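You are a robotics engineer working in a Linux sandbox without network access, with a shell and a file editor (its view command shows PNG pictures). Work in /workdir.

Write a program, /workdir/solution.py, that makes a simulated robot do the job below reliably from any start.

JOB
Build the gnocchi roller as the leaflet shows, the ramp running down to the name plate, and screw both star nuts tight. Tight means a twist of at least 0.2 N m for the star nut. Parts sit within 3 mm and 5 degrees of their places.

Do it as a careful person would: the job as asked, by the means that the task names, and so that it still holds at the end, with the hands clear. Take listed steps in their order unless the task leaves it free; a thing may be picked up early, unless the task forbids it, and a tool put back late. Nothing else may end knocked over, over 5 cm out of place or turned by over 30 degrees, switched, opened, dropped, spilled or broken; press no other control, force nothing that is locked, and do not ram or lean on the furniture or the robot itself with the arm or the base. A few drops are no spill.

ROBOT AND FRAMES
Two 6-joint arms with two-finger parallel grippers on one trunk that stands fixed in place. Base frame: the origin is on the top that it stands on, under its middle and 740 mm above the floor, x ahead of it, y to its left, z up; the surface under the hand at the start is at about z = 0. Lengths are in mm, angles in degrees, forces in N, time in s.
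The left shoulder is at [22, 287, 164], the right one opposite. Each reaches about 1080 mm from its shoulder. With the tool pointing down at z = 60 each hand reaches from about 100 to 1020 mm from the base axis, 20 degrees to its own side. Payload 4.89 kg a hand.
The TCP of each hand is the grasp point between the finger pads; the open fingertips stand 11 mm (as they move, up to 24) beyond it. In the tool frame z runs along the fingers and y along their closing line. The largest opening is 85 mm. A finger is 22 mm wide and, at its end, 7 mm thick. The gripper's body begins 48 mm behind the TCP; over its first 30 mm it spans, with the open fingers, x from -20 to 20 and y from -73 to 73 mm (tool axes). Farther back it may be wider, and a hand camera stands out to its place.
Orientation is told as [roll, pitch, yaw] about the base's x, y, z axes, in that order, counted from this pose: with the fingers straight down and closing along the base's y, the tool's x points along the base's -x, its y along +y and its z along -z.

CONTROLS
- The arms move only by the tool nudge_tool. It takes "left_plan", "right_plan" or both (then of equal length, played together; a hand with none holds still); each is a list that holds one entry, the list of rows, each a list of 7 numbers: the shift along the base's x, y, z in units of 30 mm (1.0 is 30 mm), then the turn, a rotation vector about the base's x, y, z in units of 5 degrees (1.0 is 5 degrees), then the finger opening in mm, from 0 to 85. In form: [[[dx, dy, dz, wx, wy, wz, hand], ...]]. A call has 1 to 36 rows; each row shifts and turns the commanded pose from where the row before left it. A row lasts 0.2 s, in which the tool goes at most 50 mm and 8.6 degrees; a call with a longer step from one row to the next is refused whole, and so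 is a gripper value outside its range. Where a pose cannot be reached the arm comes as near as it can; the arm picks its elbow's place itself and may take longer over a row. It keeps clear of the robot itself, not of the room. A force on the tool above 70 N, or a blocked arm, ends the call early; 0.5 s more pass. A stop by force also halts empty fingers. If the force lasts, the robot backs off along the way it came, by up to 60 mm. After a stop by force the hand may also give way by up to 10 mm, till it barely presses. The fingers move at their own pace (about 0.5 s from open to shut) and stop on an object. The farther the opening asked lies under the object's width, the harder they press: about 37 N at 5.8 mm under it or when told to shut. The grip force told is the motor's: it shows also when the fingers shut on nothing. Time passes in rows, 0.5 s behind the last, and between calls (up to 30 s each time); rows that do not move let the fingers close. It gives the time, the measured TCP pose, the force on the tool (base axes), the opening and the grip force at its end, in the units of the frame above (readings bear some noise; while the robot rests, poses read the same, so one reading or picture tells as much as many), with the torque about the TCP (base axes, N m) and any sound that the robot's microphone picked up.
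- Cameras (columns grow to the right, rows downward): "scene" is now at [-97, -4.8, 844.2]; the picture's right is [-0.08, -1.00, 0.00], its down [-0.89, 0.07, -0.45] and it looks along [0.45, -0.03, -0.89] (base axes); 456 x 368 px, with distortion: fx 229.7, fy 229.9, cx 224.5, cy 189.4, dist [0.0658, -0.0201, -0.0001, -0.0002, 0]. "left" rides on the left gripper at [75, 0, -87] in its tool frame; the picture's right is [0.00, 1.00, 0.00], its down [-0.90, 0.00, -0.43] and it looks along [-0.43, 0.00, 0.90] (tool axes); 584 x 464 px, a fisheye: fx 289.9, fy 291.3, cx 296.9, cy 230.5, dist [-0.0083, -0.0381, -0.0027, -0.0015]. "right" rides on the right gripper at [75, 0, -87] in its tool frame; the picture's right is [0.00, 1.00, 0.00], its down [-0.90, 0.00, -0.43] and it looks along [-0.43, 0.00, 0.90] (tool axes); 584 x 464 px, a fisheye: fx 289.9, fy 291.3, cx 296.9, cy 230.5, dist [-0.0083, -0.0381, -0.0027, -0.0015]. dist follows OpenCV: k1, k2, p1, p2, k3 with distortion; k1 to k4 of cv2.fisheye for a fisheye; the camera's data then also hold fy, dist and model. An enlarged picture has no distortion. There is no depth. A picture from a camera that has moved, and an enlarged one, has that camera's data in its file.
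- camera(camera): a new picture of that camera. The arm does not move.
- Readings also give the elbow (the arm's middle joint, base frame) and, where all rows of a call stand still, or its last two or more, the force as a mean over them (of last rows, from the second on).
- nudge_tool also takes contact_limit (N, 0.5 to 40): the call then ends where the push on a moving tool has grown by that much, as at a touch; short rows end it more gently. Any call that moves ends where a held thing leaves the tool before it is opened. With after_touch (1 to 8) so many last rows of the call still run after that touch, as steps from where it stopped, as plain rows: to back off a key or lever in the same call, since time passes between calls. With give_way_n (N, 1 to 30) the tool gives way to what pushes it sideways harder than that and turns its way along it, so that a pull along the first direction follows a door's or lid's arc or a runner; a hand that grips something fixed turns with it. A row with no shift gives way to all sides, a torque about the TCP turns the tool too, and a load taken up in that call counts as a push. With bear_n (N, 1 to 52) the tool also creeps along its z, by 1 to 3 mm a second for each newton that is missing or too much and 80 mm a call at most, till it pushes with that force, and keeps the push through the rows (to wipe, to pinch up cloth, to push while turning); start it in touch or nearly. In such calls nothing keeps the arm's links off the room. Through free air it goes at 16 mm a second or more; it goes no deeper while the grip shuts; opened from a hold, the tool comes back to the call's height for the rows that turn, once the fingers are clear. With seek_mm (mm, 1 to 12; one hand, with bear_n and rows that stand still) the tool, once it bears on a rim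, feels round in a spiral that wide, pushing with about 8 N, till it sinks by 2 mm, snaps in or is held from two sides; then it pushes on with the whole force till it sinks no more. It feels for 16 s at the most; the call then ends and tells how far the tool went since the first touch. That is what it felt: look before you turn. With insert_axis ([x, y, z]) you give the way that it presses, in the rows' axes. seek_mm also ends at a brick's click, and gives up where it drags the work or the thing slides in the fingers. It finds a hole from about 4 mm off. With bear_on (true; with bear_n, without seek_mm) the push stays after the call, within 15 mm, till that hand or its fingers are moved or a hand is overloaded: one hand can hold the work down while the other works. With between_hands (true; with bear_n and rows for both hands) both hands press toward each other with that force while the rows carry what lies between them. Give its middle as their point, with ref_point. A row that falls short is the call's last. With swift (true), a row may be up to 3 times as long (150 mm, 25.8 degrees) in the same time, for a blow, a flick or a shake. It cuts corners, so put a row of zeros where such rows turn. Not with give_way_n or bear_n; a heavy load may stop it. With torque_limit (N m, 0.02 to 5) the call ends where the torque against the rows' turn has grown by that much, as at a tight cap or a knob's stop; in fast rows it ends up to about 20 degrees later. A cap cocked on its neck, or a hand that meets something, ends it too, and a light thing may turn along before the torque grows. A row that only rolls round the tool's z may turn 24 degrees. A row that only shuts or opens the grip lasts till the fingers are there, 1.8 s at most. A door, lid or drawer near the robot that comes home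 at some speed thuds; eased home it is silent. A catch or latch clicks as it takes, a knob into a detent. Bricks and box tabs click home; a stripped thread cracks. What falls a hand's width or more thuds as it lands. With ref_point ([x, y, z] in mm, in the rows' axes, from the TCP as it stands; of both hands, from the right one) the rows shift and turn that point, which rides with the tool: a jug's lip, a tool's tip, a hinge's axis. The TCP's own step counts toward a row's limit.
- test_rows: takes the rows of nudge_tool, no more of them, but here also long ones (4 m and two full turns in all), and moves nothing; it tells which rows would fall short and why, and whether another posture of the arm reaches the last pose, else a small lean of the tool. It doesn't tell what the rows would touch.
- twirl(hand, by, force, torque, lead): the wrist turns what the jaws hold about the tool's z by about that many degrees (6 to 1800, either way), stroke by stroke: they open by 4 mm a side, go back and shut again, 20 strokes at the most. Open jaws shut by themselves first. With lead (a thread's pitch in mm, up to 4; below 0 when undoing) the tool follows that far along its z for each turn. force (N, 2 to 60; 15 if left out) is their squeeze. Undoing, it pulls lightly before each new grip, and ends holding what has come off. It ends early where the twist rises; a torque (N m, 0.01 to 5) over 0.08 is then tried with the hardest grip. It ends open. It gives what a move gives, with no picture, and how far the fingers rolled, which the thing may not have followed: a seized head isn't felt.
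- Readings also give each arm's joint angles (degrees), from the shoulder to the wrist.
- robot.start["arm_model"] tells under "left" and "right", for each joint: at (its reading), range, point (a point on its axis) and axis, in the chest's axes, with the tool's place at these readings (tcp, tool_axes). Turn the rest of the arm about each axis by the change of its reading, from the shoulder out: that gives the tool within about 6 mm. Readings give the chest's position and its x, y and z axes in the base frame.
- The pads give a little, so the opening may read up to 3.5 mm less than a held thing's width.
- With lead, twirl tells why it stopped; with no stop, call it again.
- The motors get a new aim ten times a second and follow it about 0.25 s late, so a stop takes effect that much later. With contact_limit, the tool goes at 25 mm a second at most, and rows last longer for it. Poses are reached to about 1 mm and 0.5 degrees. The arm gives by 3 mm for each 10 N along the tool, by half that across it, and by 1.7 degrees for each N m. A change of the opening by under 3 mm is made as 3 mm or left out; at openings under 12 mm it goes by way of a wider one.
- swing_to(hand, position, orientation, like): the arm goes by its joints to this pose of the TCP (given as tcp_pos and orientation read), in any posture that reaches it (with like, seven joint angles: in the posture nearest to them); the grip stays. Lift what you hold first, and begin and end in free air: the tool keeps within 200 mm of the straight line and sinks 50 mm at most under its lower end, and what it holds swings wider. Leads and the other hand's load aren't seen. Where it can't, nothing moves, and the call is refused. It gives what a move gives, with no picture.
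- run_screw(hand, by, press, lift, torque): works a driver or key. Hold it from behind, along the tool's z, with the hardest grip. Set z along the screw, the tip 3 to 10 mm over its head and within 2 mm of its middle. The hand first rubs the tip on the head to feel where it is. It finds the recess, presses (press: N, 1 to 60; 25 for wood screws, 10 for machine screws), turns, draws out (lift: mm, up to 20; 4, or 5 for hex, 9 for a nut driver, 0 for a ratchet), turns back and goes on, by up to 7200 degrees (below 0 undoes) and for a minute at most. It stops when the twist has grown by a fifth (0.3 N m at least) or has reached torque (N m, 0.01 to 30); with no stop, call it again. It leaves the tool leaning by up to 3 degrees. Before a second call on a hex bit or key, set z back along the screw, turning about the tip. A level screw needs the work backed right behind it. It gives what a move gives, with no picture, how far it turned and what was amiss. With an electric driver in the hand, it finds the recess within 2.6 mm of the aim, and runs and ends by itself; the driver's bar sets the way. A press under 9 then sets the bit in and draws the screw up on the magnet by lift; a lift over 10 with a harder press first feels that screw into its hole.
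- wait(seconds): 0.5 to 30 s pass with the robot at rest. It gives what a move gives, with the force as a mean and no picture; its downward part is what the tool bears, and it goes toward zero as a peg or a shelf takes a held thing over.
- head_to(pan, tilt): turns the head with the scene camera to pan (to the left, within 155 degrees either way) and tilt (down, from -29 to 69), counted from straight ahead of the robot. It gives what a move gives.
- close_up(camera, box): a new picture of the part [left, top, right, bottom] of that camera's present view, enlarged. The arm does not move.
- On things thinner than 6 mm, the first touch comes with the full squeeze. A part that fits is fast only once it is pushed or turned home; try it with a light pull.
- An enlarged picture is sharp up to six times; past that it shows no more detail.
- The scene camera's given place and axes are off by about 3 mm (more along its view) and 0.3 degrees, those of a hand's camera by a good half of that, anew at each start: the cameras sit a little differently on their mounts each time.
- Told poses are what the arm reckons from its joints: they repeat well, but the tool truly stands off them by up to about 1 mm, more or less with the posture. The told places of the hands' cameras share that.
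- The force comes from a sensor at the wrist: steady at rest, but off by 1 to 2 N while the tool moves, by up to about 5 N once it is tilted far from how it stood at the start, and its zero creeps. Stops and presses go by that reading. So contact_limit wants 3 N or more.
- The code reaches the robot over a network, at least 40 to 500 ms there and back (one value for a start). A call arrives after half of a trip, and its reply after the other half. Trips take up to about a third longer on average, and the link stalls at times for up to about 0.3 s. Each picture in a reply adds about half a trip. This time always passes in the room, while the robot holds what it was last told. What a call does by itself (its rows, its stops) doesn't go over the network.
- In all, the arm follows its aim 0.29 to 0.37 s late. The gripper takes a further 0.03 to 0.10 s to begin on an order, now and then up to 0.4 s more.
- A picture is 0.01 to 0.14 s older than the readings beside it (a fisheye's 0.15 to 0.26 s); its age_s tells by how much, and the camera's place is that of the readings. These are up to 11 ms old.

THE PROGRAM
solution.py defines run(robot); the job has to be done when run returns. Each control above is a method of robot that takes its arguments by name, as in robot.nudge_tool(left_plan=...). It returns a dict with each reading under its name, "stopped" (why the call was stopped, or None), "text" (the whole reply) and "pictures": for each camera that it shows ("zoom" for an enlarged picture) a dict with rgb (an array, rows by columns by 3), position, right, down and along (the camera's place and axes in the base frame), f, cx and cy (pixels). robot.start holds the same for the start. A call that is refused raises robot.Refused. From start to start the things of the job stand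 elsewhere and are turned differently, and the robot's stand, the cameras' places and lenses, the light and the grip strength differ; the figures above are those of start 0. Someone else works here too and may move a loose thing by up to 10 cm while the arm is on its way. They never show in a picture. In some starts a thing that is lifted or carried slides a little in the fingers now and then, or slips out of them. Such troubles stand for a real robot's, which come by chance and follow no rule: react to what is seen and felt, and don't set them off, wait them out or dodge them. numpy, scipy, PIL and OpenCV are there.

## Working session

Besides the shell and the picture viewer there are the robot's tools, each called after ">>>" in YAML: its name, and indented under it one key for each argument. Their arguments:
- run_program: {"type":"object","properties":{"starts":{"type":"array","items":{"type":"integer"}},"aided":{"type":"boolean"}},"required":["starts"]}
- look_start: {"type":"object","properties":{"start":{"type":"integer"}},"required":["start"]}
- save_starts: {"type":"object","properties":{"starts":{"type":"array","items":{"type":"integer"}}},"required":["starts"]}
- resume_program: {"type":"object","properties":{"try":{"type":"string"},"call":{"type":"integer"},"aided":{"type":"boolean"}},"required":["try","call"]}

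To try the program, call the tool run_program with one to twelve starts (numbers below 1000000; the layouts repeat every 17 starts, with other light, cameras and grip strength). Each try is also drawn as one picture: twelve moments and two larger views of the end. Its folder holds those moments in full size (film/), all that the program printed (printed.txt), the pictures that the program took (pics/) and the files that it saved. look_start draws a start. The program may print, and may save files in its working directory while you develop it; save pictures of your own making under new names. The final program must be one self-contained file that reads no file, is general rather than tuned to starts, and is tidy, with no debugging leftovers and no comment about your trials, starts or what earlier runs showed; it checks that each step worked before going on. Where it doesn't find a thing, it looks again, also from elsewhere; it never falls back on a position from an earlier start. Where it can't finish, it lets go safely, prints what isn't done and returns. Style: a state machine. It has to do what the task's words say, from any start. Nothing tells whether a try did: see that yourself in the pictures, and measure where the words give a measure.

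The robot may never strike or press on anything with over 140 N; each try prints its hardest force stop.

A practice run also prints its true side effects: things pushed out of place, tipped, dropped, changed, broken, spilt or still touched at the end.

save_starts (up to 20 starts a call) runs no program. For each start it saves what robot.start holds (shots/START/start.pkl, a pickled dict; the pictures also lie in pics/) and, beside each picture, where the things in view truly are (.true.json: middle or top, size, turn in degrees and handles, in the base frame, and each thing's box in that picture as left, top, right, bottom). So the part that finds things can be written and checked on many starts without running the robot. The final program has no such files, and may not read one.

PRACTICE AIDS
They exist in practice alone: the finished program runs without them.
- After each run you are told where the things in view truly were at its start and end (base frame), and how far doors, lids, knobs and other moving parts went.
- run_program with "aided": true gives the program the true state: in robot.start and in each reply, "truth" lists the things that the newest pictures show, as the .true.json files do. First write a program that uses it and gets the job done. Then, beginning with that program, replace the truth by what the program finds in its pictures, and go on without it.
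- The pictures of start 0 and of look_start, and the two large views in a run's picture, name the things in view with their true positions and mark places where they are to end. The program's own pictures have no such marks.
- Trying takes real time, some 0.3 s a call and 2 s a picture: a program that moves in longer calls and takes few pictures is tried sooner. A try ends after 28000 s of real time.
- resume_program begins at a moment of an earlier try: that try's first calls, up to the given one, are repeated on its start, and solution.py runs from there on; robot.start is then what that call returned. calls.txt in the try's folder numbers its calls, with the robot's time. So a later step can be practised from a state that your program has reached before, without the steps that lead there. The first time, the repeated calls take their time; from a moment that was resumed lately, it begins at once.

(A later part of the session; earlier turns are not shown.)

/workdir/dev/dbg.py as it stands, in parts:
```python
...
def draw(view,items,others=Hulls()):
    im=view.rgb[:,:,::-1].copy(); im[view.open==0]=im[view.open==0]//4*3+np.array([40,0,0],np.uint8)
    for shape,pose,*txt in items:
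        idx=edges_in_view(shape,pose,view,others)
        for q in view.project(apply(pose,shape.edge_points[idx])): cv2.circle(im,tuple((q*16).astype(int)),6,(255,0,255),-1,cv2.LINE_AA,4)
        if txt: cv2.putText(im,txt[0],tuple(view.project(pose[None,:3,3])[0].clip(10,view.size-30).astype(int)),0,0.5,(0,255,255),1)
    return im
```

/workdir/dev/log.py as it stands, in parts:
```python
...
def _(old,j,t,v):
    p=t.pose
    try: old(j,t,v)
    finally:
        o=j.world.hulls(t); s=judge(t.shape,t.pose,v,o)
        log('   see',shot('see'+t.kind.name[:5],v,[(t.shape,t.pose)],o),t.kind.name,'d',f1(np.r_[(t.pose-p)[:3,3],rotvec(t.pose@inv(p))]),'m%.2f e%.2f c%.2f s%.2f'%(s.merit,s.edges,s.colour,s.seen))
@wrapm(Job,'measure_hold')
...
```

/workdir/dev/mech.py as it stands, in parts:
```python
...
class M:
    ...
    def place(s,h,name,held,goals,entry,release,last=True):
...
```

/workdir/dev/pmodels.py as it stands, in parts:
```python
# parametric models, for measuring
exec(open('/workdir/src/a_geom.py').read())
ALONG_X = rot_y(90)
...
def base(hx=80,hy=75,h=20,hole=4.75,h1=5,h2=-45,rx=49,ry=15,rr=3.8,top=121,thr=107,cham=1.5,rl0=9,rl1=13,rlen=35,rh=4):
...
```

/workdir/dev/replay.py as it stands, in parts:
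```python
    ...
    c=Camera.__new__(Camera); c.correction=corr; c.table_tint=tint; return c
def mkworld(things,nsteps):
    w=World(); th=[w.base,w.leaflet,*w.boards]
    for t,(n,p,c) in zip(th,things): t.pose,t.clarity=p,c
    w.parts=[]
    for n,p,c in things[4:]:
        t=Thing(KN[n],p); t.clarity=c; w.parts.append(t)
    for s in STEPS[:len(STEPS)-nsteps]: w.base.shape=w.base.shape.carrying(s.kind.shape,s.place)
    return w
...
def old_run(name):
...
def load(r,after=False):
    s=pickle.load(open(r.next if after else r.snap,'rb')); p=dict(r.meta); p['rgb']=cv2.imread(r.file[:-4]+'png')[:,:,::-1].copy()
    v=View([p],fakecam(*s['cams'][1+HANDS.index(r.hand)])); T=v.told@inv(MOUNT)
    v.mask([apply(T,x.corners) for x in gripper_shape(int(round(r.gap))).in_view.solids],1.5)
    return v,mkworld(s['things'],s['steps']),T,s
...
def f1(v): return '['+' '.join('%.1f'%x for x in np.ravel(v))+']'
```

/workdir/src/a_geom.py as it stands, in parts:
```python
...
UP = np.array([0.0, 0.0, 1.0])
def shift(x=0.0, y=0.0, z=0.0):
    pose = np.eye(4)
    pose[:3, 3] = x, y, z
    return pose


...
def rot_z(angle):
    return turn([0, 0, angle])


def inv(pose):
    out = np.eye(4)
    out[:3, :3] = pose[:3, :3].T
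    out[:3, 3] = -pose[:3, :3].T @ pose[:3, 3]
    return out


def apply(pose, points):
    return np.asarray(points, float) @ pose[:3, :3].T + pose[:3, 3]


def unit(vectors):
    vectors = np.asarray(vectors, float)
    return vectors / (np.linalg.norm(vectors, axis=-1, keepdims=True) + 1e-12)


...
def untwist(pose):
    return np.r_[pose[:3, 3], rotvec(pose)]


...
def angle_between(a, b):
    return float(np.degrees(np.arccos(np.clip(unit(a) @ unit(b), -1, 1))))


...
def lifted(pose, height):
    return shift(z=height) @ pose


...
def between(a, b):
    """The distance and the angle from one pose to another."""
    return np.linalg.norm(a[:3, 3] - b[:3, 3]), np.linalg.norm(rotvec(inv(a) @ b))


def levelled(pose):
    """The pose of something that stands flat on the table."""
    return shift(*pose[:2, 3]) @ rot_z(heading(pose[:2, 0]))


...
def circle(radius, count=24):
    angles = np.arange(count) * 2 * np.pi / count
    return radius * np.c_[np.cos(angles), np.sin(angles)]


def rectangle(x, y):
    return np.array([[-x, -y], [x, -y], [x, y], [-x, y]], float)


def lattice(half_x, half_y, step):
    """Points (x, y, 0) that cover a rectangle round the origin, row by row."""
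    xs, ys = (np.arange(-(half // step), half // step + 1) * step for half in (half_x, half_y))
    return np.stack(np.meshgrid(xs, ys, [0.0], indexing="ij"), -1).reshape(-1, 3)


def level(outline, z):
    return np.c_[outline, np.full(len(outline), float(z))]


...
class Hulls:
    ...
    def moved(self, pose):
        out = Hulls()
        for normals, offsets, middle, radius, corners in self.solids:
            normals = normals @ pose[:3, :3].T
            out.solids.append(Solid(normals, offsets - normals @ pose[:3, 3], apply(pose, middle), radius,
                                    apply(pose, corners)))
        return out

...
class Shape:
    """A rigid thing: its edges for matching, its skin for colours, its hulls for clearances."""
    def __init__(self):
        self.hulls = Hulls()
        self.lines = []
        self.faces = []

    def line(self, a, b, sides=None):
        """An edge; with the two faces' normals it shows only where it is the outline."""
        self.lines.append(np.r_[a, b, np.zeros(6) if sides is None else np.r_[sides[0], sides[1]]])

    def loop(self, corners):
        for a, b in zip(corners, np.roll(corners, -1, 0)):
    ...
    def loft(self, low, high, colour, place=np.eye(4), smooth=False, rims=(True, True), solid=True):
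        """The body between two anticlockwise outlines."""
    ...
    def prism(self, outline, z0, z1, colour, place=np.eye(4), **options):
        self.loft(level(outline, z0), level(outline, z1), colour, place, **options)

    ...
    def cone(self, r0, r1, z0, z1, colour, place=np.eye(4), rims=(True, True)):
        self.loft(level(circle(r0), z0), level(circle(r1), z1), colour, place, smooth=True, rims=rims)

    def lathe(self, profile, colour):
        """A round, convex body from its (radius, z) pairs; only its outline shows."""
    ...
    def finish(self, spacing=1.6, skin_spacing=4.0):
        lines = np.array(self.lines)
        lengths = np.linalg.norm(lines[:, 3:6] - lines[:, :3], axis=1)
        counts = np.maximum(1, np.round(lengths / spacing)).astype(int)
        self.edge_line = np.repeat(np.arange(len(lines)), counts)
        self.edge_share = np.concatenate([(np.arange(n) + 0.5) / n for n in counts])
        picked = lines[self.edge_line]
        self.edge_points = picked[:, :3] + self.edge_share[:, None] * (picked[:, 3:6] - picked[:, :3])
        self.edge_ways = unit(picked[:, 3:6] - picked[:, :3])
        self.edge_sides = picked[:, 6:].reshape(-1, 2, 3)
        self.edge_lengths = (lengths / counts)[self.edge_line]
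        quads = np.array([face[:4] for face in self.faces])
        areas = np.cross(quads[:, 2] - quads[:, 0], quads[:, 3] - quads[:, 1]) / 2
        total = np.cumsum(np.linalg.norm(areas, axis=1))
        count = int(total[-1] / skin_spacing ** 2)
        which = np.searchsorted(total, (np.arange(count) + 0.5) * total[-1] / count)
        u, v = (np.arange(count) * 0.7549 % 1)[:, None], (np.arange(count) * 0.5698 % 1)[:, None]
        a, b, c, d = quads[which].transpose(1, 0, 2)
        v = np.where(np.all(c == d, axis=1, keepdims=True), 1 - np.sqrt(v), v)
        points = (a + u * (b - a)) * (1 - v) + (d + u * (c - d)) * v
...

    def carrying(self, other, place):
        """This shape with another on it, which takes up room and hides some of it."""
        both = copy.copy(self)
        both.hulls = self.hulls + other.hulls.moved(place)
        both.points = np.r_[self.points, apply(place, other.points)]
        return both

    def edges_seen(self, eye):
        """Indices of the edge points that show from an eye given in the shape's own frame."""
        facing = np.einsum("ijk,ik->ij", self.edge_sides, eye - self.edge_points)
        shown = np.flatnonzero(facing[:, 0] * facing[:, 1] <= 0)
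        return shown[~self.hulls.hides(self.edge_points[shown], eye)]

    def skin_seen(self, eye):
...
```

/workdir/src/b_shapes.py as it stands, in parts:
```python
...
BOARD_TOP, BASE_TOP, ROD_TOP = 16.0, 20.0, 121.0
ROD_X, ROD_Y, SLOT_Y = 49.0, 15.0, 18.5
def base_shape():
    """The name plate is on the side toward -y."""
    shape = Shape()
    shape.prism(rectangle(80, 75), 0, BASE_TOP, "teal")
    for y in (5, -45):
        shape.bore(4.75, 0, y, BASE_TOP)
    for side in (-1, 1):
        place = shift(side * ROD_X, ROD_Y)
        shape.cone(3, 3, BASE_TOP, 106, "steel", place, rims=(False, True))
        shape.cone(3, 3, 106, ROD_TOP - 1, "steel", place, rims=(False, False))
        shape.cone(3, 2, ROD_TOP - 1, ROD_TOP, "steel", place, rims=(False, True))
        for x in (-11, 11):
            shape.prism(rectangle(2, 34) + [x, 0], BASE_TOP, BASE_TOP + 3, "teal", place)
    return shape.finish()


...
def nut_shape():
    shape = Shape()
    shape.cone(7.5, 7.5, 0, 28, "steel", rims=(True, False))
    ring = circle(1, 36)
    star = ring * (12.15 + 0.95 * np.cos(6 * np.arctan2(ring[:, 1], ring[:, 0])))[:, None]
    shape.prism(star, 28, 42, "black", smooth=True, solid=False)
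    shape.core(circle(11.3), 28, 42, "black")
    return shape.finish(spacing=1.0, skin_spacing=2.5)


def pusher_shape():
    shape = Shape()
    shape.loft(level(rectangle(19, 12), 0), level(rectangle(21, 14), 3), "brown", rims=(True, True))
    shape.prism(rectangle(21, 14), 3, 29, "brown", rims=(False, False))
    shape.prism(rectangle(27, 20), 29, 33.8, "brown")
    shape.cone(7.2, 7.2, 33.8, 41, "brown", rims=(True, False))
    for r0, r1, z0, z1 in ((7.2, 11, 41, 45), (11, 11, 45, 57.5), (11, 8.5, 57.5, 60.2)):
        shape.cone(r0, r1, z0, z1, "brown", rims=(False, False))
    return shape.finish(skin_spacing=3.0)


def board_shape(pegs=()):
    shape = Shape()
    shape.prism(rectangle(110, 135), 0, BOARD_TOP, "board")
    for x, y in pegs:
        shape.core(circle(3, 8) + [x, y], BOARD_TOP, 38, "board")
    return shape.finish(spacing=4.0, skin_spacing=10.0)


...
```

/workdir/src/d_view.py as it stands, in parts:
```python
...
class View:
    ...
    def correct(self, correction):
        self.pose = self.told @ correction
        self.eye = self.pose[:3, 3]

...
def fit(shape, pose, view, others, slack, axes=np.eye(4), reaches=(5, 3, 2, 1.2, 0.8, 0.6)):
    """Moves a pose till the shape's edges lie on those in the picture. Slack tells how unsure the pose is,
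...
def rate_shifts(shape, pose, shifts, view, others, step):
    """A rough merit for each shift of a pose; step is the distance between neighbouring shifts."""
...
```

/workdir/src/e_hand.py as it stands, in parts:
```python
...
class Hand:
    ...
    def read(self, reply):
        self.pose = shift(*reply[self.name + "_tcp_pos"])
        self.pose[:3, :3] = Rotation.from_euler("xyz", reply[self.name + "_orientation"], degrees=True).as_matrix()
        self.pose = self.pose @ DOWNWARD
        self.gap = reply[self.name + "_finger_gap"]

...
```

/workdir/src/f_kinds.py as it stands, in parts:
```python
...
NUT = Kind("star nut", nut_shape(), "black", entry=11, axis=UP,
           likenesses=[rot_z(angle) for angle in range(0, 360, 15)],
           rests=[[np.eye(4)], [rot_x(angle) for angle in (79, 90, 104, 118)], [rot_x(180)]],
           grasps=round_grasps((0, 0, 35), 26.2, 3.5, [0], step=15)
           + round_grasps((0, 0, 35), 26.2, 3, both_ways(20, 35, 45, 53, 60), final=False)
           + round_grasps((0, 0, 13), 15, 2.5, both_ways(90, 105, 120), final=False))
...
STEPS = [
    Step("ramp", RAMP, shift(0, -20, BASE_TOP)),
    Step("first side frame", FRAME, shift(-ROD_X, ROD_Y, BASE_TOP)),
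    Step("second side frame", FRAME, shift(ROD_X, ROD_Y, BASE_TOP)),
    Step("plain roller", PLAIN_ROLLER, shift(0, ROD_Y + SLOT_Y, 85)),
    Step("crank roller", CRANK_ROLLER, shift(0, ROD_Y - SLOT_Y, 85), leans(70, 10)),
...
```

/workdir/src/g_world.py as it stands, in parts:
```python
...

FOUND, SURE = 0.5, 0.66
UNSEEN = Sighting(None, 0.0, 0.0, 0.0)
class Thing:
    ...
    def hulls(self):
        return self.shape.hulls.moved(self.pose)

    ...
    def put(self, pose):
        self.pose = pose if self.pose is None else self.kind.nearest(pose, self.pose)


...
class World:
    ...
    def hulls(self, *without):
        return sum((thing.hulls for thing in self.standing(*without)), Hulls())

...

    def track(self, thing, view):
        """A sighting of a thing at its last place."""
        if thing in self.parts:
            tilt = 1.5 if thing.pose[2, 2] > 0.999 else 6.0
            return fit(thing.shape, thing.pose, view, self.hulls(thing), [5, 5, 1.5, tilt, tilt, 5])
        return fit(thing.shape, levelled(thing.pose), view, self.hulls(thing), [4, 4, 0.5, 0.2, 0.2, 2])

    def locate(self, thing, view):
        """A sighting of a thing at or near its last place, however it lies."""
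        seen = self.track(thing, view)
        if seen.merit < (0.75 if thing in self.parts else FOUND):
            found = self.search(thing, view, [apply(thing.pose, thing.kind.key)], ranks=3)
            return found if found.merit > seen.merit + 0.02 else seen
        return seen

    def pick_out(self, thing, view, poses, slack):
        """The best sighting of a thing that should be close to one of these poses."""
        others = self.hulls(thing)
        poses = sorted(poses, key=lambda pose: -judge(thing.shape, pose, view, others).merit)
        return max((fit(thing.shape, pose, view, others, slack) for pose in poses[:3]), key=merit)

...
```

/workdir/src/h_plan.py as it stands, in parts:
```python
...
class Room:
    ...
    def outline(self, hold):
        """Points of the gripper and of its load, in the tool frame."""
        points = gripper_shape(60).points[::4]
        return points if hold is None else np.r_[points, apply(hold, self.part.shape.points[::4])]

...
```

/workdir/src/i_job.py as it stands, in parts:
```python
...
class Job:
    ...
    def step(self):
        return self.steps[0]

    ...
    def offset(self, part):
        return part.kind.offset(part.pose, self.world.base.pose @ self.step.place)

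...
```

View /workdir/view/a.png

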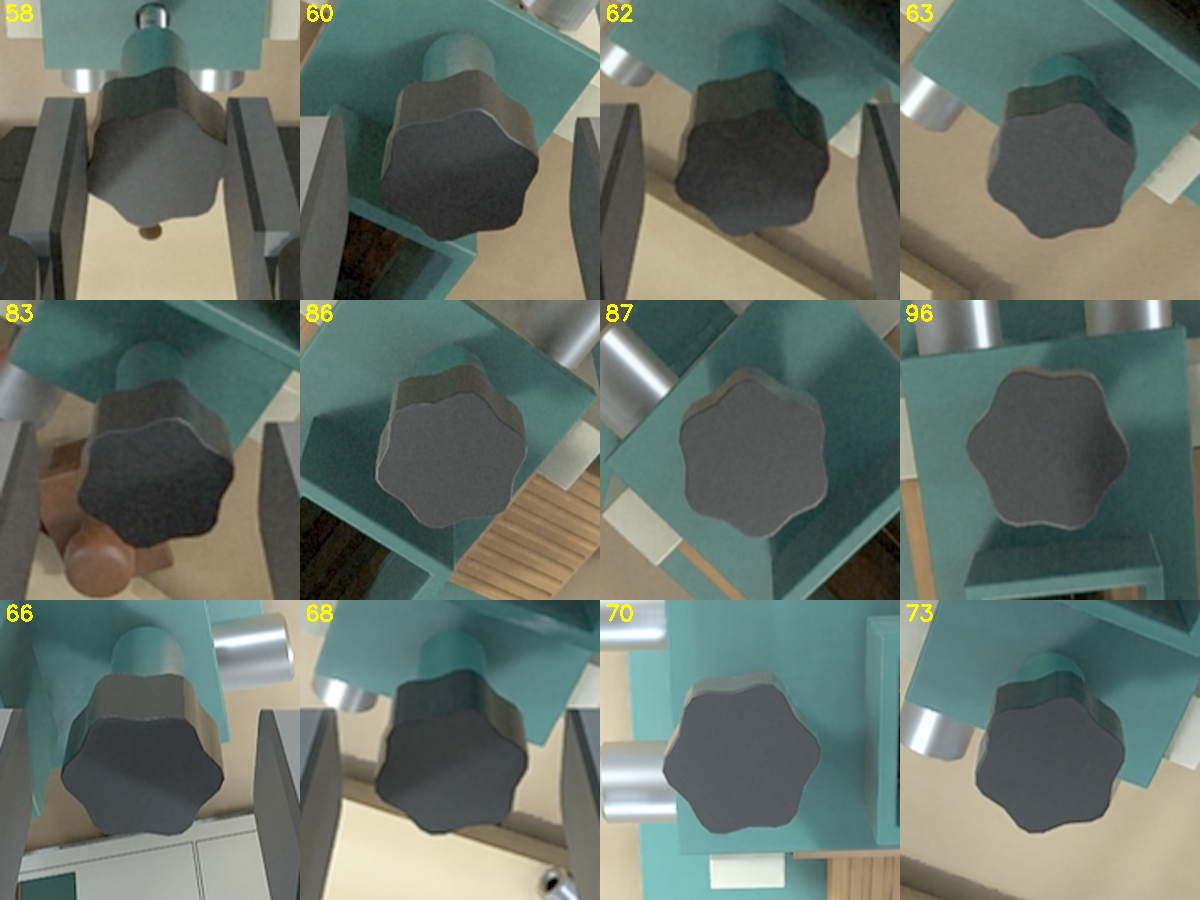

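```bash
cd /workdir; python3 - <<'EOF'
p='src/b_shapes.py'; s=open(p).read()
a=s.index('def pusher_shape'); b=s.index('def board_shape')
s=s[:a]+'''def pusher_shape():
    shape = Shape()
    shape.loft(level(rectangle(19.5, 12), 0), level(rectangle(21, 14), 3.2), "brown")
    shape.prism(rectangle(21, 14), 3.2, 29, "brown", rims=(False, False))
    shape.prism(rectangle(27, 19.8), 29, 33.8, "brown")
    shape.cone(7.6, 7.6, 33.8, 40.6, "brown", rims=(True, False))
    shape.lathe([(7.6, 40.6), (12.2, 47), (11.7, 57.1), (9.2, 60.5)], "brown")
    return shape.finish(skin_spacing=3.0)


'''+s[b:]
s=s.replace('(12.15 + 0.95 * np.cos','(12.35 + 0.97 * np.cos').replace('circle(11.3), 28','circle(11.5), 28')
open(p,'w').write(s)
p='src/f_kinds.py'; s=open(p).read()
s=s.replace('likenesses=[rot_z(angle) for angle in range(0, 360, 15)]','likenesses=[rot_z(angle) for angle in range(0, 360, 60)]')
open(p,'w').write(s)
p='src/g_world.py'; s=open(p).read()
a=s.index('    def track('); b=s.index('    def locate(')
s=s[:a]+'''    def track(self, thing, view):
        """A sighting of a thing at its last place. Edges that run side by side are easily taken for each
        other, so a fit that leaves doubt is begun again from the likeliest shifts."""
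        shape, others, pose, slack = thing.shape, self.hulls(thing), levelled(thing.pose), [4, 4, 0.5, 0.2, 0.2, 2]
        if thing in self.parts:
            tilt = 1.5 if thing.pose[2, 2] > 0.999 else 6.0
            pose, slack = thing.pose, [5, 5, 1.5, tilt, tilt, 5]
        best = fit(shape, pose, view, others, slack)
        if best.merit < PLAIN:
            pose, shifts = pose if thing in self.parts else levelled(best.pose), lattice(12, 12, 1.5)
            merits = rate_shifts(shape, pose, shifts, view, others, 1.5)
            while merits.max() > max(0.2, 0.0) and np.sum(merits < 0) < 40:
                start = shifts[merits.argmax()]
                merits[np.linalg.norm(shifts - start, axis=1) < 3.1] = -1
                best = max(best, fit(shape, shift(*start) @ pose, view, others, slack, reaches=FINE), key=merit)
        return best

'''+s[b:]
s=s.replace('FOUND, SURE = 0.5, 0.66','FOUND, SURE, PLAIN = 0.5, 0.66, 0.88\nFINE = (2, 1.2, 0.8, 0.6)')
open(p,'w').write(s)
EOF
cat > /tmp/t4.py <<'EOF'
exec(open('/workdir/dev/replay.py').read())
rng=np.random.default_rng(0)
for run in sys.argv[1:]:
    R=[r for r in old_run(run) if r.state=='CALIBRATE' or r.kind in('hold','seated') and r.state!='SET_DOWN']
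    if run.endswith('7'): R=[r for r in R if r.n<70 or r.n>205]
    for r in R[::2] if len(R)>30 else R:
        v,w,T,s=load(r,r.state=='CALIBRATE')
        if r.state=='CALIBRATE':
            v.correct(np.eye(4))
            for t in w.parts+w.boards: t.pose=None
        if r.kind=='hold':
            k=STEPS[9-s['steps']].kind; t=min([t for t in w.parts if t.kind is k],key=lambda t:np.linalg.norm(t.pose[:3,3]-T[:3,3])); t.pose=T@s['hold']
        p0=w.base.pose; out=[]; t0=time.time()
        for i in range(6):
            w.base.pose=p0@shift(*rng.uniform(-7,7,2))@rot_z(rng.uniform(-1.5,1.5)); out.append(w.track(w.base,v))
        b=max(out,key=merit)
        print(r.n,r.kind,r.step[:8],'best %.2f s%.2f'%(b.merit,b.seen),f1(b.pose[:3,3]),' '.join('%.1f/%.2f'%(between(o.pose,b.pose)[0],o.merit) for o in out if between(o.pose,b.pose)[0]>0.7),'%.1fs'%((time.time()-t0)/6),flush=True)
EOF
export OMP_NUM_THREADS=1 OPENBLAS_NUM_THREADS=1; python3 /tmp/t4.py 012_start3 > /tmp/o3 & python3 /tmp/t4.py 012_start7 012_start9 > /tmp/o7; wait; cat /tmp/o3 /tmp/o7
```

```text
1 see ramp best 0.74 s1.00 [433.5 52.3 -2.3] 4.6/0.63 2.7/0.64 4.6/0.63 2.3/0.68 0.3s
2 see ramp best 0.76 s1.00 [434.5 52.7 -1.2] 1.4/0.68 1.4/0.68 0.2s
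3 see ramp best 0.79 s1.00 [433.2 51.9 -0.2]  0.2s
4 see ramp best 0.78 s1.00 [434.1 52.1 -0.2] 1.8/0.60 0.2s
8 hold ramp best 0.74 s0.28 [432.7 52.1 0.2] 1.6/0.68 0.2s
10 hold ramp best 0.74 s0.23 [432.2 51.6 0.6] 1.6/0.61 1.3/0.59 1.8/0.59 1.7/0.61 0.2s
12 hold ramp best 0.83 s0.34 [432.6 51.7 0.6] 1.1/0.64 0.2s
14 seated ramp best 0.83 s0.62 [432.6 51.7 0.5]  0.2s
18 hold first si best 0.78 s0.66 [433.9 52.6 -0.1] 0.8/0.77 0.3s
20 hold first si best 0.81 s0.66 [434.2 52.7 -0.2]  0.2s
22 hold first si best 0.80 s0.68 [433.9 52.8 -0.0] 1.0/0.76 0.9/0.76 1.0/0.74 0.3s
24 hold first si best 0.81 s0.65 [434.1 52.9 -0.1] 2.4/0.61 2.3/0.61 0.3s
26 hold first si best 0.78 s0.68 [434.2 52.5 -0.1] 4.1/0.53 0.3s
28 hold first si best 0.81 s0.67 [434.2 52.6 -0.2] 1.4/0.60 1.5/0.60 0.2s
30 hold first si best 0.80 s0.67 [433.9 52.8 -0.2] 3.5/0.58 0.3s
32 hold first si best 0.81 s0.67 [433.9 53.0 -0.2]  0.3s
39 hold first si best 0.81 s0.66 [434.1 52.6 -0.4] 0.8/0.76 0.2s
41 hold first si best 0.80 s0.65 [434.2 52.7 -0.2] 1.1/0.74 0.2s
43 hold first si best 0.81 s0.68 [434.0 52.8 -0.1]  0.3s
45 hold first si best 0.80 s0.66 [434.2 52.7 -0.0] 0.8/0.76 0.3s
47 hold first si best 0.80 s0.67 [433.9 52.7 -0.3] 6.9/0.54 0.3s
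49 hold first si best 0.78 s0.67 [434.1 52.7 -0.3]  0.3s
51 hold first si best 0.77 s0.68 [434.1 52.5 -0.6] 0.8/0.76 0.9/0.75 0.3s
53 hold first si best 0.80 s0.66 [434.0 52.9 -0.1] 2.4/0.61 0.3s
60 hold first si best 0.80 s0.66 [433.9 52.3 -0.4]  0.2s
62 hold first si best 0.80 s0.64 [434.1 52.7 -0.1]  0.3s
64 hold first si best 0.80 s0.67 [434.1 52.7 -0.4]  0.2s
66 hold first si best 0.80 s0.66 [434.1 52.7 -0.3]  0.2s
1 see ramp best 0.79 s1.00 [430.5 28.8 0.4] 2.8/0.63 0.2s
3 see ramp best 0.80 s1.00 [431.7 30.9 -0.5]  0.2s
8 hold ramp best 0.77 s0.29 [433.2 28.0 -0.1]  0.2s
12 hold ramp best 0.83 s0.34 [433.2 27.9 0.1]  0.2s
18 hold first si best 0.79 s0.65 [431.5 30.8 -0.2]  0.3s
22 seated first si best 0.83 s0.97 [431.6 30.8 0.0] 0.7/0.73 0.2s
28 hold second s best 0.82 s0.53 [431.8 30.7 -0.1]  0.2s
34 hold plain ro best 0.92 s0.58 [431.5 30.4 0.0]  0.2s
38 seated plain ro best 0.91 s0.97 [431.6 30.5 0.3]  0.2s
44 hold crank ro best 0.83 s0.76 [432.2 30.3 0.6]  0.2s
50 hold hopper best 0.85 s0.79 [431.0 28.3 0.4]  0.2s
54 hold hopper best 0.85 s0.60 [430.9 28.5 -0.0]  0.2s
58 seated hopper best 0.93 s0.96 [431.0 28.4 0.1]  0.2s
64 hold first st best 0.96 s0.90 [431.5 30.5 0.1]  0.1s
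67 seated first st best 0.86 s0.97 [433.4 30.6 0.0] 2.0/0.63 0.2s
69 seated first st best 0.96 s0.88 [431.2 29.9 0.1]  0.1s
211 hold dough pu best 0.55 s0.10 [431.2 28.3 0.3] 8.3/0.20 2.5/0.51 11.4/0.26 9.3/0.27 4.9/0.52 0.1s
215 seated dough pu best 0.83 s0.39 [431.5 28.7 -0.1]  0.2s
1 see ramp best 0.76 s1.00 [321.9 3.4 0.3]  0.2s
3 see ramp best 0.76 s1.00 [322.3 3.1 -0.3]  0.2s
8 hold ramp best 0.79 s0.30 [326.1 0.2 -0.5]  0.2s
12 seated ramp best 0.84 s0.63 [326.0 0.2 -0.2] 1.8/0.69 0.2s
18 hold first si best 0.81 s0.63 [324.0 1.5 0.0] 3.2/0.62 0.3s
24 hold second s best 0.77 s0.54 [324.2 1.4 -0.2]  0.2s
28 seated second s best 0.76 s0.95 [324.5 1.3 -0.0]  0.2s
34 hold plain ro best 0.80 s0.62 [325.5 1.8 0.5]  0.2s
40 hold crank ro best 0.87 s0.75 [325.4 2.2 -0.8]  0.2s
44 seated crank ro best 0.76 s0.80 [324.9 1.3 -0.7] 1.5/0.62 0.2s
50 hold hopper best 0.88 s0.66 [325.4 1.9 0.3] 0.7/0.71 0.1s
56 hold first st best 0.95 s1.00 [325.5 1.7 0.1]  0.1s
60 seated first st best 0.91 s0.87 [324.7 0.1 -0.0]  0.2s
62 seated first st best 0.89 s0.88 [324.6 1.7 0.1] 3.8/0.76 0.1s
79 hold second s best 0.91 s0.89 [326.1 1.4 0.4]  0.2s
83 seated second s best 0.94 s0.87 [325.2 -0.2 -0.4]  0.1s
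85 seated second s best 0.84 s0.88 [324.7 1.8 0.0]  0.2s
87 seated second s best 0.90 s0.92 [326.0 1.4 0.1]  0.1s
92 seated second s best 0.92 s0.84 [325.5 2.0 0.3]  0.2s
98 hold dough pu best 0.97 s0.79 [325.7 1.9 0.3]  0.1s
102 hold dough pu best 0.94 s0.75 [325.7 1.8 0.4]  0.1s
106 hold dough pu best 0.94 s0.75 [326.1 2.0 0.6]  0.1s
110 hold dough pu best 0.93 s0.76 [325.6 1.7 0.5]  0.1s
```

```bash
cd /workdir; cat > /tmp/t5.py <<'EOF'
exec(open('/workdir/dev/replay.py').read())
rng=np.random.default_rng(0); ims=[]
for r in old_run('012_start3'):
    if r.n in(1,10,24):
        v,w,T,s=load(r,r.state=='CALIBRATE')
        if r.state=='CALIBRATE':
            v.correct(np.eye(4))
            for t in w.parts+w.boards: t.pose=None
        if r.kind=='hold':
            k=STEPS[9-s['steps']].kind; t=min([t for t in w.parts if t.kind is k],key=lambda t:np.linalg.norm(t.pose[:3,3]-T[:3,3])); t.pose=T@s['hold']
        p0=w.base.pose; out=[]
        for i in range(10):
            w.base.pose=p0@shift(*rng.uniform(-7,7,2))@rot_z(rng.uniform(-1.5,1.5)); out.append(w.track(w.base,v))
        b=max(out,key=merit); print(r.n,b.merit,f1(untwist(inv(levelled(b.pose))@b.pose)))
        for o in out:
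            if o.merit<b.merit-0.03: print('  ',f1(untwist(inv(b.pose)@o.pose)),'%.2f'%o.merit)
        ims+=[draw(v,[(w.base.shape,o.pose)],w.hulls(w.base)) for o in(b,min(out,key=merit))]
cv2.imwrite('view/a.png',np.vstack([np.hstack([cv2.resize(i,(700,700)) for i in ims[k:k+2]]) for k in(0,2)]))
EOF
export OMP_NUM_THREADS=1 OPENBLAS_NUM_THREADS=1; rm -f view/a.png; python3 /tmp/t5.py
```

```text
1 0.7402287355237902 [0.0 0.0 -2.5 0.1 0.0 -0.0]
   [2.9 1.4 3.3 -0.2 -0.0 -0.2] 0.63
   [-1.1 0.0 2.6 0.2 0.2 0.7] 0.64
   [3.0 1.4 3.2 -0.2 0.0 -0.2] 0.63
   [2.2 0.0 0.3 -0.0 -0.0 0.0] 0.68
   [2.2 -0.0 0.2 -0.2 -0.1 0.0] 0.69
   [2.2 -0.0 0.2 -0.2 -0.1 0.0] 0.69
10 0.7445483193323574 [0.0 0.0 0.6 0.1 0.0 -0.0]
   [0.0 -2.5 0.0 0.0 0.0 -0.0] 0.66
   [0.7 -1.5 -0.4 -0.1 0.0 -1.3] 0.61
24 0.8070755702706242 [0.0 0.0 -0.1 -0.1 0.1 0.0]
```

View /workdir/view/a.png

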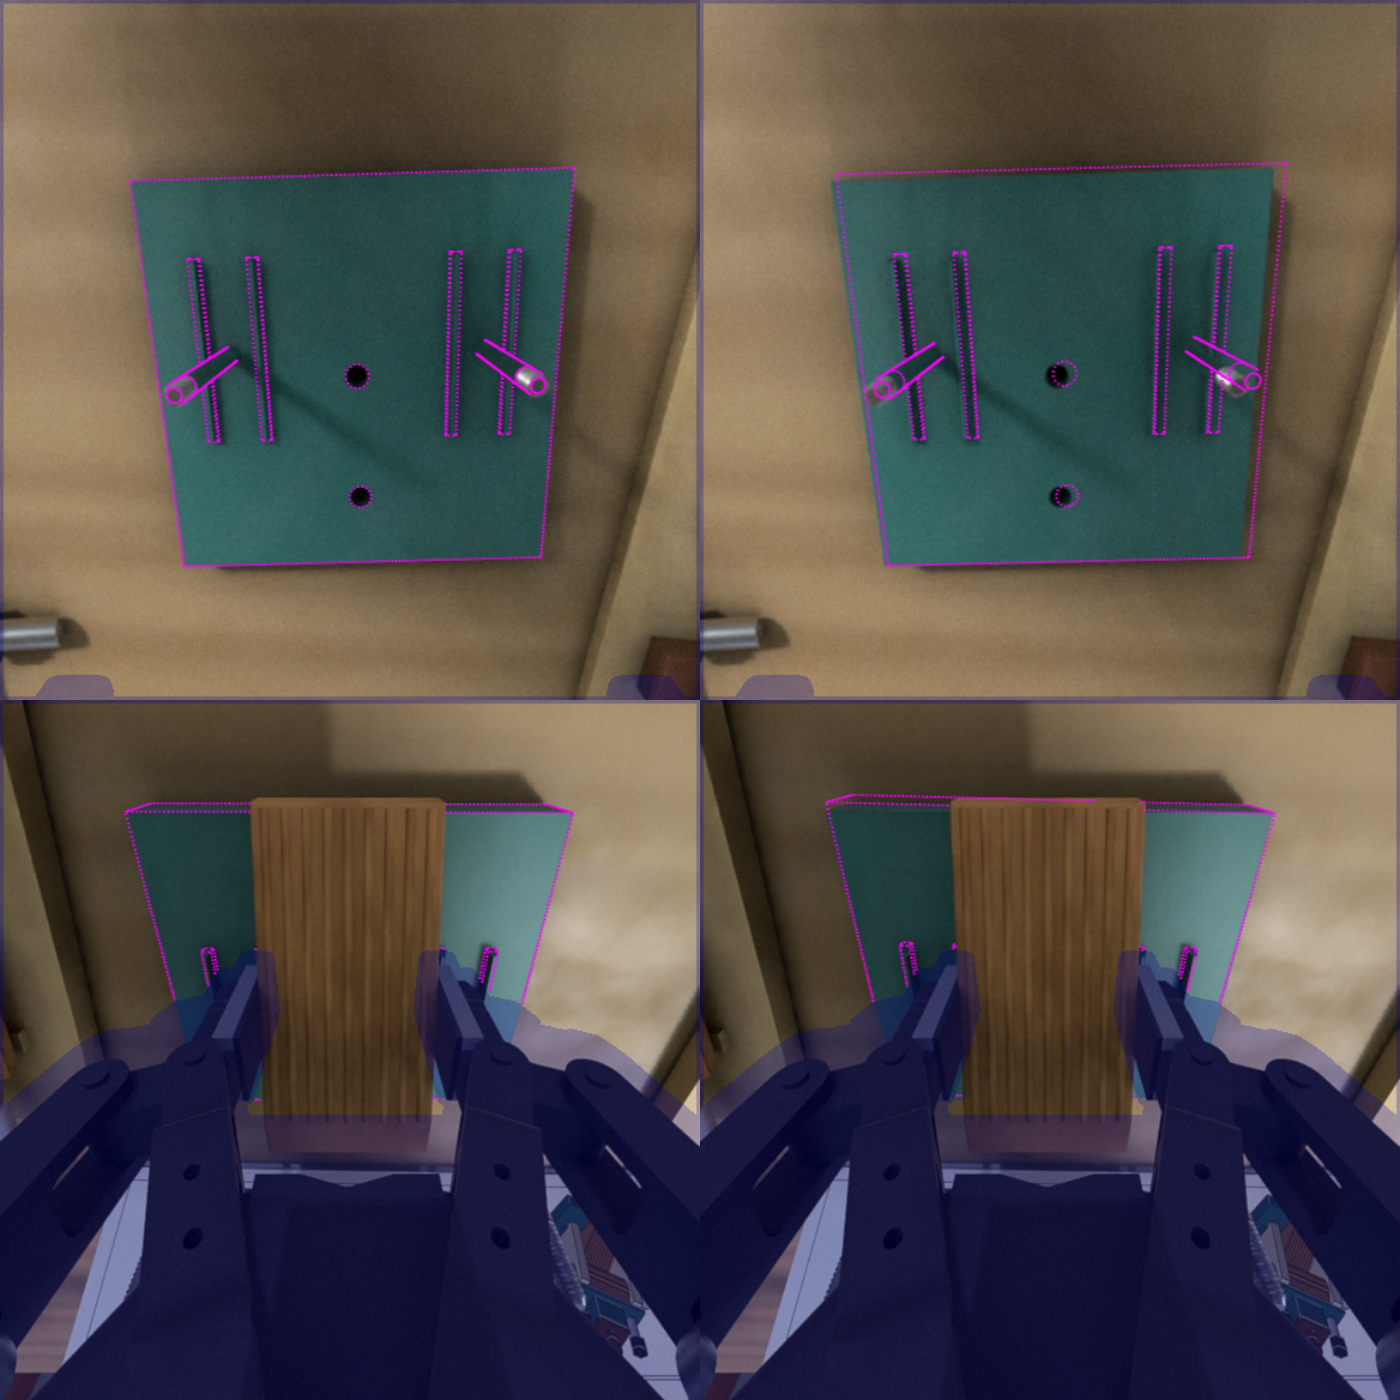

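```bash
cd /workdir; python3 - <<'EOF'
p='src/a_geom.py'; s=open(p).read()
s=s.replace('''        self.faces = []

    def line(self, a, b, sides=None):
        """An edge; with the two faces' normals it shows only where it is the outline."""
        self.lines.append(np.r_[a, b, np.zeros(6) if sides is None else np.r_[sides[0], sides[1]]])
''','''        self.faces = []
        self.emphasis = 1.0    # how much the edges that are added next count in a match

    def line(self, a, b, sides=None):
        """An edge; with the two faces' normals it shows only where it is the outline."""
        self.lines.append(np.r_[a, b, np.zeros(6) if sides is None else np.r_[sides[0], sides[1]], self.emphasis])
''')
s=s.replace('''lines[:, :3], axis=1)
        counts = np.maximum(1, np.round(lengths / spacing)).astype(int)
        self.edge_line = np.repeat(np.arange(len(lines)), counts)
        self.edge_share = np.concatenate([(np.arange(n) + 0.5) / n for n in counts])
        picked = lines[self.edge_line]
        self.edge_points = picked[:, :3] + self.edge_share[:, None] * (picked[:, 3:6] - picked[:, :3])
        self.edge_ways = unit(picked[:, 3:6] - picked[:, :3])
        self.edge_sides = picked[:, 6:].reshape(-1, 2, 3)
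        self.edge_lengths = (lengths / counts)[self.edge_line]
''','''lines[:, :3], axis=1) * lines[:, 12]
        counts = np.maximum(1, np.round(lengths / spacing)).astype(int)
        shares = np.concatenate([(np.arange(n) + 0.5) / n for n in counts])
        picked = np.repeat(lines, counts, axis=0)
        self.edge_points = picked[:, :3] + shares[:, None] * (picked[:, 3:6] - picked[:, :3])
        self.edge_ways = unit(picked[:, 3:6] - picked[:, :3])
        self.edge_sides = picked[:, 6:12].reshape(-1, 2, 3)
        self.edge_lengths = np.repeat(lengths / counts, counts)
''')
a=s.index('    def carrying('); b=s.index('    def edges_seen(')
s=s[:a]+'''    def carrying(self, other, place):
        """This shape with another on it, of whose edges every third point counts."""
        both, few, spin = copy.copy(self), slice(None, None, 3), place[:3, :3].T
        both.hulls = self.hulls + other.hulls.moved(place)
        for name, more in dict(
                points=apply(place, other.points), edge_points=apply(place, other.edge_points[few]),
                edge_ways=other.edge_ways[few] @ spin, edge_sides=other.edge_sides[few] @ spin,
                edge_lengths=other.edge_lengths[few], skin_points=apply(place, other.skin_points),
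                skin_normals=other.skin_normals @ spin, skin_colours=other.skin_colours).items():
            setattr(both, name, np.concatenate([getattr(self, name), more]))
        return both

'''+s[b:]
open(p,'w').write(s)
p='src/b_shapes.py'; s=open(p).read()
s=s.replace('''    for side in (-1, 1):
        place = shift(side * ROD_X, ROD_Y)
''','''    rods = [shift(side * ROD_X, ROD_Y) for side in (-1, 1)]
    for place in rods:
''').replace('''        for x in (-11, 11):
            shape.prism(rectangle(2, 34) + [x, 0], BASE_TOP, BASE_TOP + 3, "teal", place)
''','''    shape.emphasis = 0.2
    for place, x in itertools.product(rods, (-11, 11)):
        shape.prism(rectangle(2, 34) + [x, 0], BASE_TOP, BASE_TOP + 3, "teal", place, rims=(False, True))
''')
open(p,'w').write(s)
EOF
sed -i 's/s.kind.shape,s.place)/s.kind.shape,s.place@(rot_x(SPIN[0]) if s.kind is CRANK_ROLLER else np.eye(4)))/; s/^def mkworld/SPIN=[0]\ndef mkworld/' dev/replay.py
export OMP_NUM_THREADS=1 OPENBLAS_NUM_THREADS=1; python3 /tmp/t4.py 012_start3 > /tmp/o3 & python3 /tmp/t4.py 012_start7 012_start9 > /tmp/o7; wait; cat /tmp/o3 /tmp/o7 | cut -c1-110
```

```text
1 see ramp best 0.89 s1.00 [433.5 52.5 -2.4]  0.2s
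2 see ramp best 0.86 s1.00 [434.4 51.8 -2.3]  0.2s
3 see ramp best 0.92 s1.00 [433.2 52.0 -0.2]  0.1s
4 see ramp best 0.91 s1.00 [434.1 52.3 -0.4]  0.1s
8 hold ramp best 0.85 s0.40 [432.7 52.1 0.2] 1.1/0.46 0.2s
10 hold ramp best 0.83 s0.27 [432.2 51.6 0.6] 1.8/0.66 1.2/0.64 0.8/0.67 2.5/0.73 0.2s
12 hold ramp best 0.93 s0.39 [432.6 51.6 0.6]  0.2s
14 seated ramp best 0.92 s0.58 [432.6 51.6 0.6]  0.1s
18 hold first si best 0.87 s0.72 [433.9 52.6 -0.2]  0.2s
20 hold first si best 0.87 s0.74 [434.2 52.7 -0.3]  0.2s
22 hold first si best 0.88 s0.74 [433.8 52.8 -0.1] 2.6/0.57 0.2s
24 hold first si best 0.88 s0.73 [434.0 52.9 -0.2]  0.3s
26 hold first si best 0.87 s0.74 [434.1 52.5 -0.2]  0.2s
28 hold first si best 0.88 s0.73 [434.2 52.6 -0.3]  0.2s
30 hold first si best 0.88 s0.73 [433.9 52.8 -0.2]  0.2s
32 hold first si best 0.86 s0.74 [434.0 52.9 -0.3] 1.8/0.57 0.2s
39 hold first si best 0.89 s0.72 [434.1 52.6 -0.4]  0.2s
41 hold first si best 0.86 s0.73 [434.2 52.7 -0.3]  0.2s
43 hold first si best 0.89 s0.74 [434.0 52.8 -0.2]  0.2s
45 hold first si best 0.87 s0.74 [434.2 52.7 -0.3]  0.2s
47 hold first si best 0.88 s0.74 [433.9 52.7 -0.3] 6.6/0.56 0.2s
49 hold first si best 0.87 s0.74 [434.0 52.7 -0.4]  0.2s
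51 hold first si best 0.86 s0.74 [434.1 52.5 -0.6] 6.5/0.55 0.2s
53 hold first si best 0.87 s0.74 [434.0 52.9 -0.1]  0.2s
60 hold first si best 0.88 s0.72 [433.9 52.3 -0.5]  0.1s
62 hold first si best 0.89 s0.72 [434.1 52.7 -0.1]  0.2s
64 hold first si best 0.88 s0.74 [434.1 52.7 -0.4]  0.2s
66 hold first si best 0.86 s0.74 [434.1 52.7 -0.3]  0.2s
1 see ramp best 0.92 s1.00 [430.5 28.8 0.4]  0.1s
3 see ramp best 0.92 s1.00 [431.7 30.9 -0.6]  0.1s
8 hold ramp best 0.86 s0.43 [433.2 28.0 -0.1]  0.2s
12 hold ramp best 0.92 s0.39 [433.2 27.8 0.0]  0.1s
18 hold first si best 0.82 s0.73 [431.6 30.8 -0.1]  0.2s
22 seated first si best 0.86 s0.96 [431.6 30.8 0.0] 3.5/0.52 0.3s
28 hold second s best 0.79 s0.72 [431.8 30.6 -0.1]  0.2s
34 hold plain ro best 0.90 s0.54 [431.5 30.4 0.1]  0.2s
38 seated plain ro best 0.83 s0.93 [431.6 30.5 0.4]  0.3s
44 hold crank ro best 0.80 s0.63 [432.3 30.3 0.9]  0.2s
50 hold hopper best 0.87 s0.55 [431.1 28.3 0.3] 1.1/0.66 0.3s
54 hold hopper best 0.89 s0.45 [430.9 28.5 0.1]  0.2s
58 seated hopper best 0.87 s0.98 [431.0 28.4 0.4]  0.3s
64 hold first st best 0.86 s0.92 [431.6 30.5 0.3]  0.3s
67 seated first st best 0.84 s0.91 [433.4 30.6 0.4]  0.3s
69 seated first st best 0.85 s0.94 [431.2 30.0 0.3]  0.3s
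211 hold dough pu best 0.55 s0.15 [431.5 28.7 0.6]  0.3s
215 seated dough pu best 0.75 s0.63 [431.7 29.0 0.3] 1.9/0.58 0.3s
1 see ramp best 0.90 s1.00 [323.8 1.6 -0.4]  0.1s
3 see ramp best 0.87 s1.00 [324.3 1.2 -1.2]  0.2s
8 hold ramp best 0.88 s0.43 [326.1 0.2 -0.5]  0.1s
12 seated ramp best 0.91 s0.58 [326.0 0.1 -0.1]  0.2s
18 hold first si best 0.84 s0.72 [323.8 1.2 0.2] 1.9/0.54 0.2s
24 hold second s best 0.80 s0.72 [324.4 1.5 0.0]  0.2s
28 seated second s best 0.81 s0.95 [324.4 1.3 0.2]  0.3s
34 hold plain ro best 0.88 s0.56 [325.6 1.8 0.5]  0.2s
40 hold crank ro best 0.79 s0.75 [325.5 2.2 -0.9]  0.2s
44 seated crank ro best 0.73 s0.81 [325.4 1.8 -0.5]  0.3s
50 hold hopper best 0.88 s0.44 [325.5 1.9 0.4]  0.3s
56 hold first st best 0.87 s0.99 [325.6 1.6 0.2]  0.3s
60 seated first st best 0.85 s0.72 [324.7 0.1 -0.1] 0.8/0.81 0.3s
62 seated first st best 0.82 s0.92 [324.6 1.7 0.2]  0.3s
79 hold second s best 0.85 s0.72 [326.1 1.3 0.3]  0.3s
83 seated second s best 0.76 s0.92 [325.3 -0.5 -0.1]  0.3s
85 seated second s best 0.79 s0.69 [324.7 1.8 0.2]  0.3s
87 seated second s best 0.82 s0.95 [326.1 1.4 0.3]  0.3s
92 seated second s best 0.81 s0.87 [325.6 2.0 0.3] 1.0/0.60 0.4s
98 hold dough pu best 0.84 s0.54 [325.7 1.9 0.4]  0.3s
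102 hold dough pu best 0.82 s0.51 [325.8 1.8 0.5] 1.0/0.59 0.3s
106 hold dough pu best 0.82 s0.50 [326.2 1.9 0.7]  0.3s
110 hold dough pu best 0.82 s0.50 [325.6 1.7 0.6]  0.3s
```

```bash
cd /workdir; python3 - <<'EOF'
p='src/g_world.py'; s=open(p).read()
a=s.index('        best = fit(shape, pose, view, others, slack)'); b=s.index('    def locate(')
s=s[:a]+'''        best, shifts = fit(shape, pose, view, others, slack), lattice(12, 12, 1.5)
        for yaw in (0, 1.2, -1.2):
            if best.merit < PLAIN and best.seen > 0.05:
                turned = shift(*thing.middle) @ rot_z(yaw) @ shift(*-thing.middle) @ pose
                merits = rate_shifts(shape, turned, shifts, view, others, 1.5)
                for _ in range(2):
                    start = shifts[merits.argmax()]
                    merits[np.linalg.norm(shifts - start, axis=1) < 3.1] = 0
                    best = max(best, fit(shape, shift(*start) @ turned, view, others, slack, reaches=FINE), key=merit)
        return best

'''+s[b:]
s=s.replace('0.5, 0.66, 0.88','0.5, 0.66, 0.8')
open(p,'w').write(s)
EOF
cat > /tmp/t6.py <<'EOF'
exec(open('/workdir/dev/replay.py').read())
for run,ns in(('012_start9',range(54,93)),('012_start7',list(range(60,75))+list(range(130,145)))):
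    for r in old_run(run):
        if r.n in ns and 'nut' in r.step:
            v,w,T,s=load(r,r.kind=='see'); place=w.base.pose@STEPS[9-s['steps']].place
            nuts=[t for t in w.parts if t.kind is NUT and t.pose is not None]; nut=min(nuts,key=lambda t:np.linalg.norm(t.pose[:3,3]-T[:3,3]))
            if r.kind=='seated':
                nut.pose=place; w.base.put(w.track(w.base,v).pose); place=w.base.pose@STEPS[9-s['steps']].place
                S=w.pick_out(nut,v,[lifted(place,h)@rot_z(sp) for h in np.arange(0,12,1.5) for sp in(0,20,40)],[.7,.7,2,1,1,15])
                print(r.n,r.state,'m%.2f e%.2f c%.2f'%(S.merit,S.edges,S.colour),f1(NUT.offset(S.pose,place)),'dist %d'%np.linalg.norm(v.eye-nut.middle))
            elif r.kind=='see':
                S=w.locate(nut,v); print(r.n,'see m%.2f e%.2f c%.2f'%(S.merit,S.edges,S.colour),f1(S.pose[:3,3]),'tilt %.1f'%angle_between(S.pose[:3,2],UP))
EOF
export OMP_NUM_THREADS=1 OPENBLAS_NUM_THREADS=1; python3 /tmp/t4.py 012_start3 > /tmp/o3 & python3 /tmp/t6.py; wait; grep / /tmp/o3
```

```text
54 see m0.84 e0.90 c0.69 [535.1 -59.3 18.5] tilt 1.2
55 see m0.81 e0.90 c0.60 [535.1 -59.0 18.2] tilt 1.0
60 SCREW m0.86 e0.88 c0.81 [0.5 3.8 0.4] dist 148
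61 SCREW m0.85 e0.87 c0.82 [0.9 1.4 0.3] dist 143
62 SCREW m0.83 e0.86 c0.75 [0.5 0.1 0.5] dist 142
63 VERIFY m0.21 e0.29 c0.01 [0.4 11.3 0.4] dist 191
65 see m0.87 e0.86 c0.87 [158.5 306.8 19.2] tilt 0.3
66 see m0.86 e0.84 c0.90 [158.4 307.3 19.0] tilt 0.2
71 see m0.71 e0.84 c0.39 [423.5 -23.0 6.4] tilt 78.3
72 see m0.67 e0.84 c0.28 [423.5 -22.9 6.0] tilt 78.0
73 see m0.67 e0.81 c0.33 [423.1 -23.4 5.8] tilt 78.2
76 see m0.69 e0.83 c0.36 [526.8 -62.2 16.1] tilt 0.3
77 see m0.85 e0.90 c0.74 [527.9 -63.4 18.3] tilt 1.1
78 see m0.81 e0.92 c0.55 [527.4 -63.5 18.2] tilt 0.9
83 SCREW m0.87 e0.87 c0.86 [0.7 3.2 0.7] dist 146
84 SCREW m0.86 e0.86 c0.85 [0.7 0.5 0.5] dist 141
85 SCREW m0.89 e0.89 c0.89 [0.2 0.9 0.7] dist 142
86 VERIFY m0.79 e0.84 c0.67 [0.3 0.8 0.2] dist 195
87 VERIFY m0.69 e0.85 c0.32 [0.4 3.0 0.8] dist 234
88 VERIFY m0.77 e0.91 c0.43 [0.6 3.6 0.5] dist 239
89 see m0.76 e0.88 c0.49 [279.6 26.8 110.9] tilt 0.1Traceback (most recent call last):
  File "/tmp/t6.py", line 6, in <module>
    nuts=[t for t in w.parts if t.kind is NUT and t.pose is not None]; nut=min(nuts,key=lambda t:np.linalg.norm(t.pose[:3,3]-T[:3,3]))
                                                                           ~~~^^^^^^^^^^^^^^^^^^^^^^^^^^^^^^^^^^^^^^^^^^^^^^^^^^^^^^^^
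ValueError: min() iterable argument is empty
```

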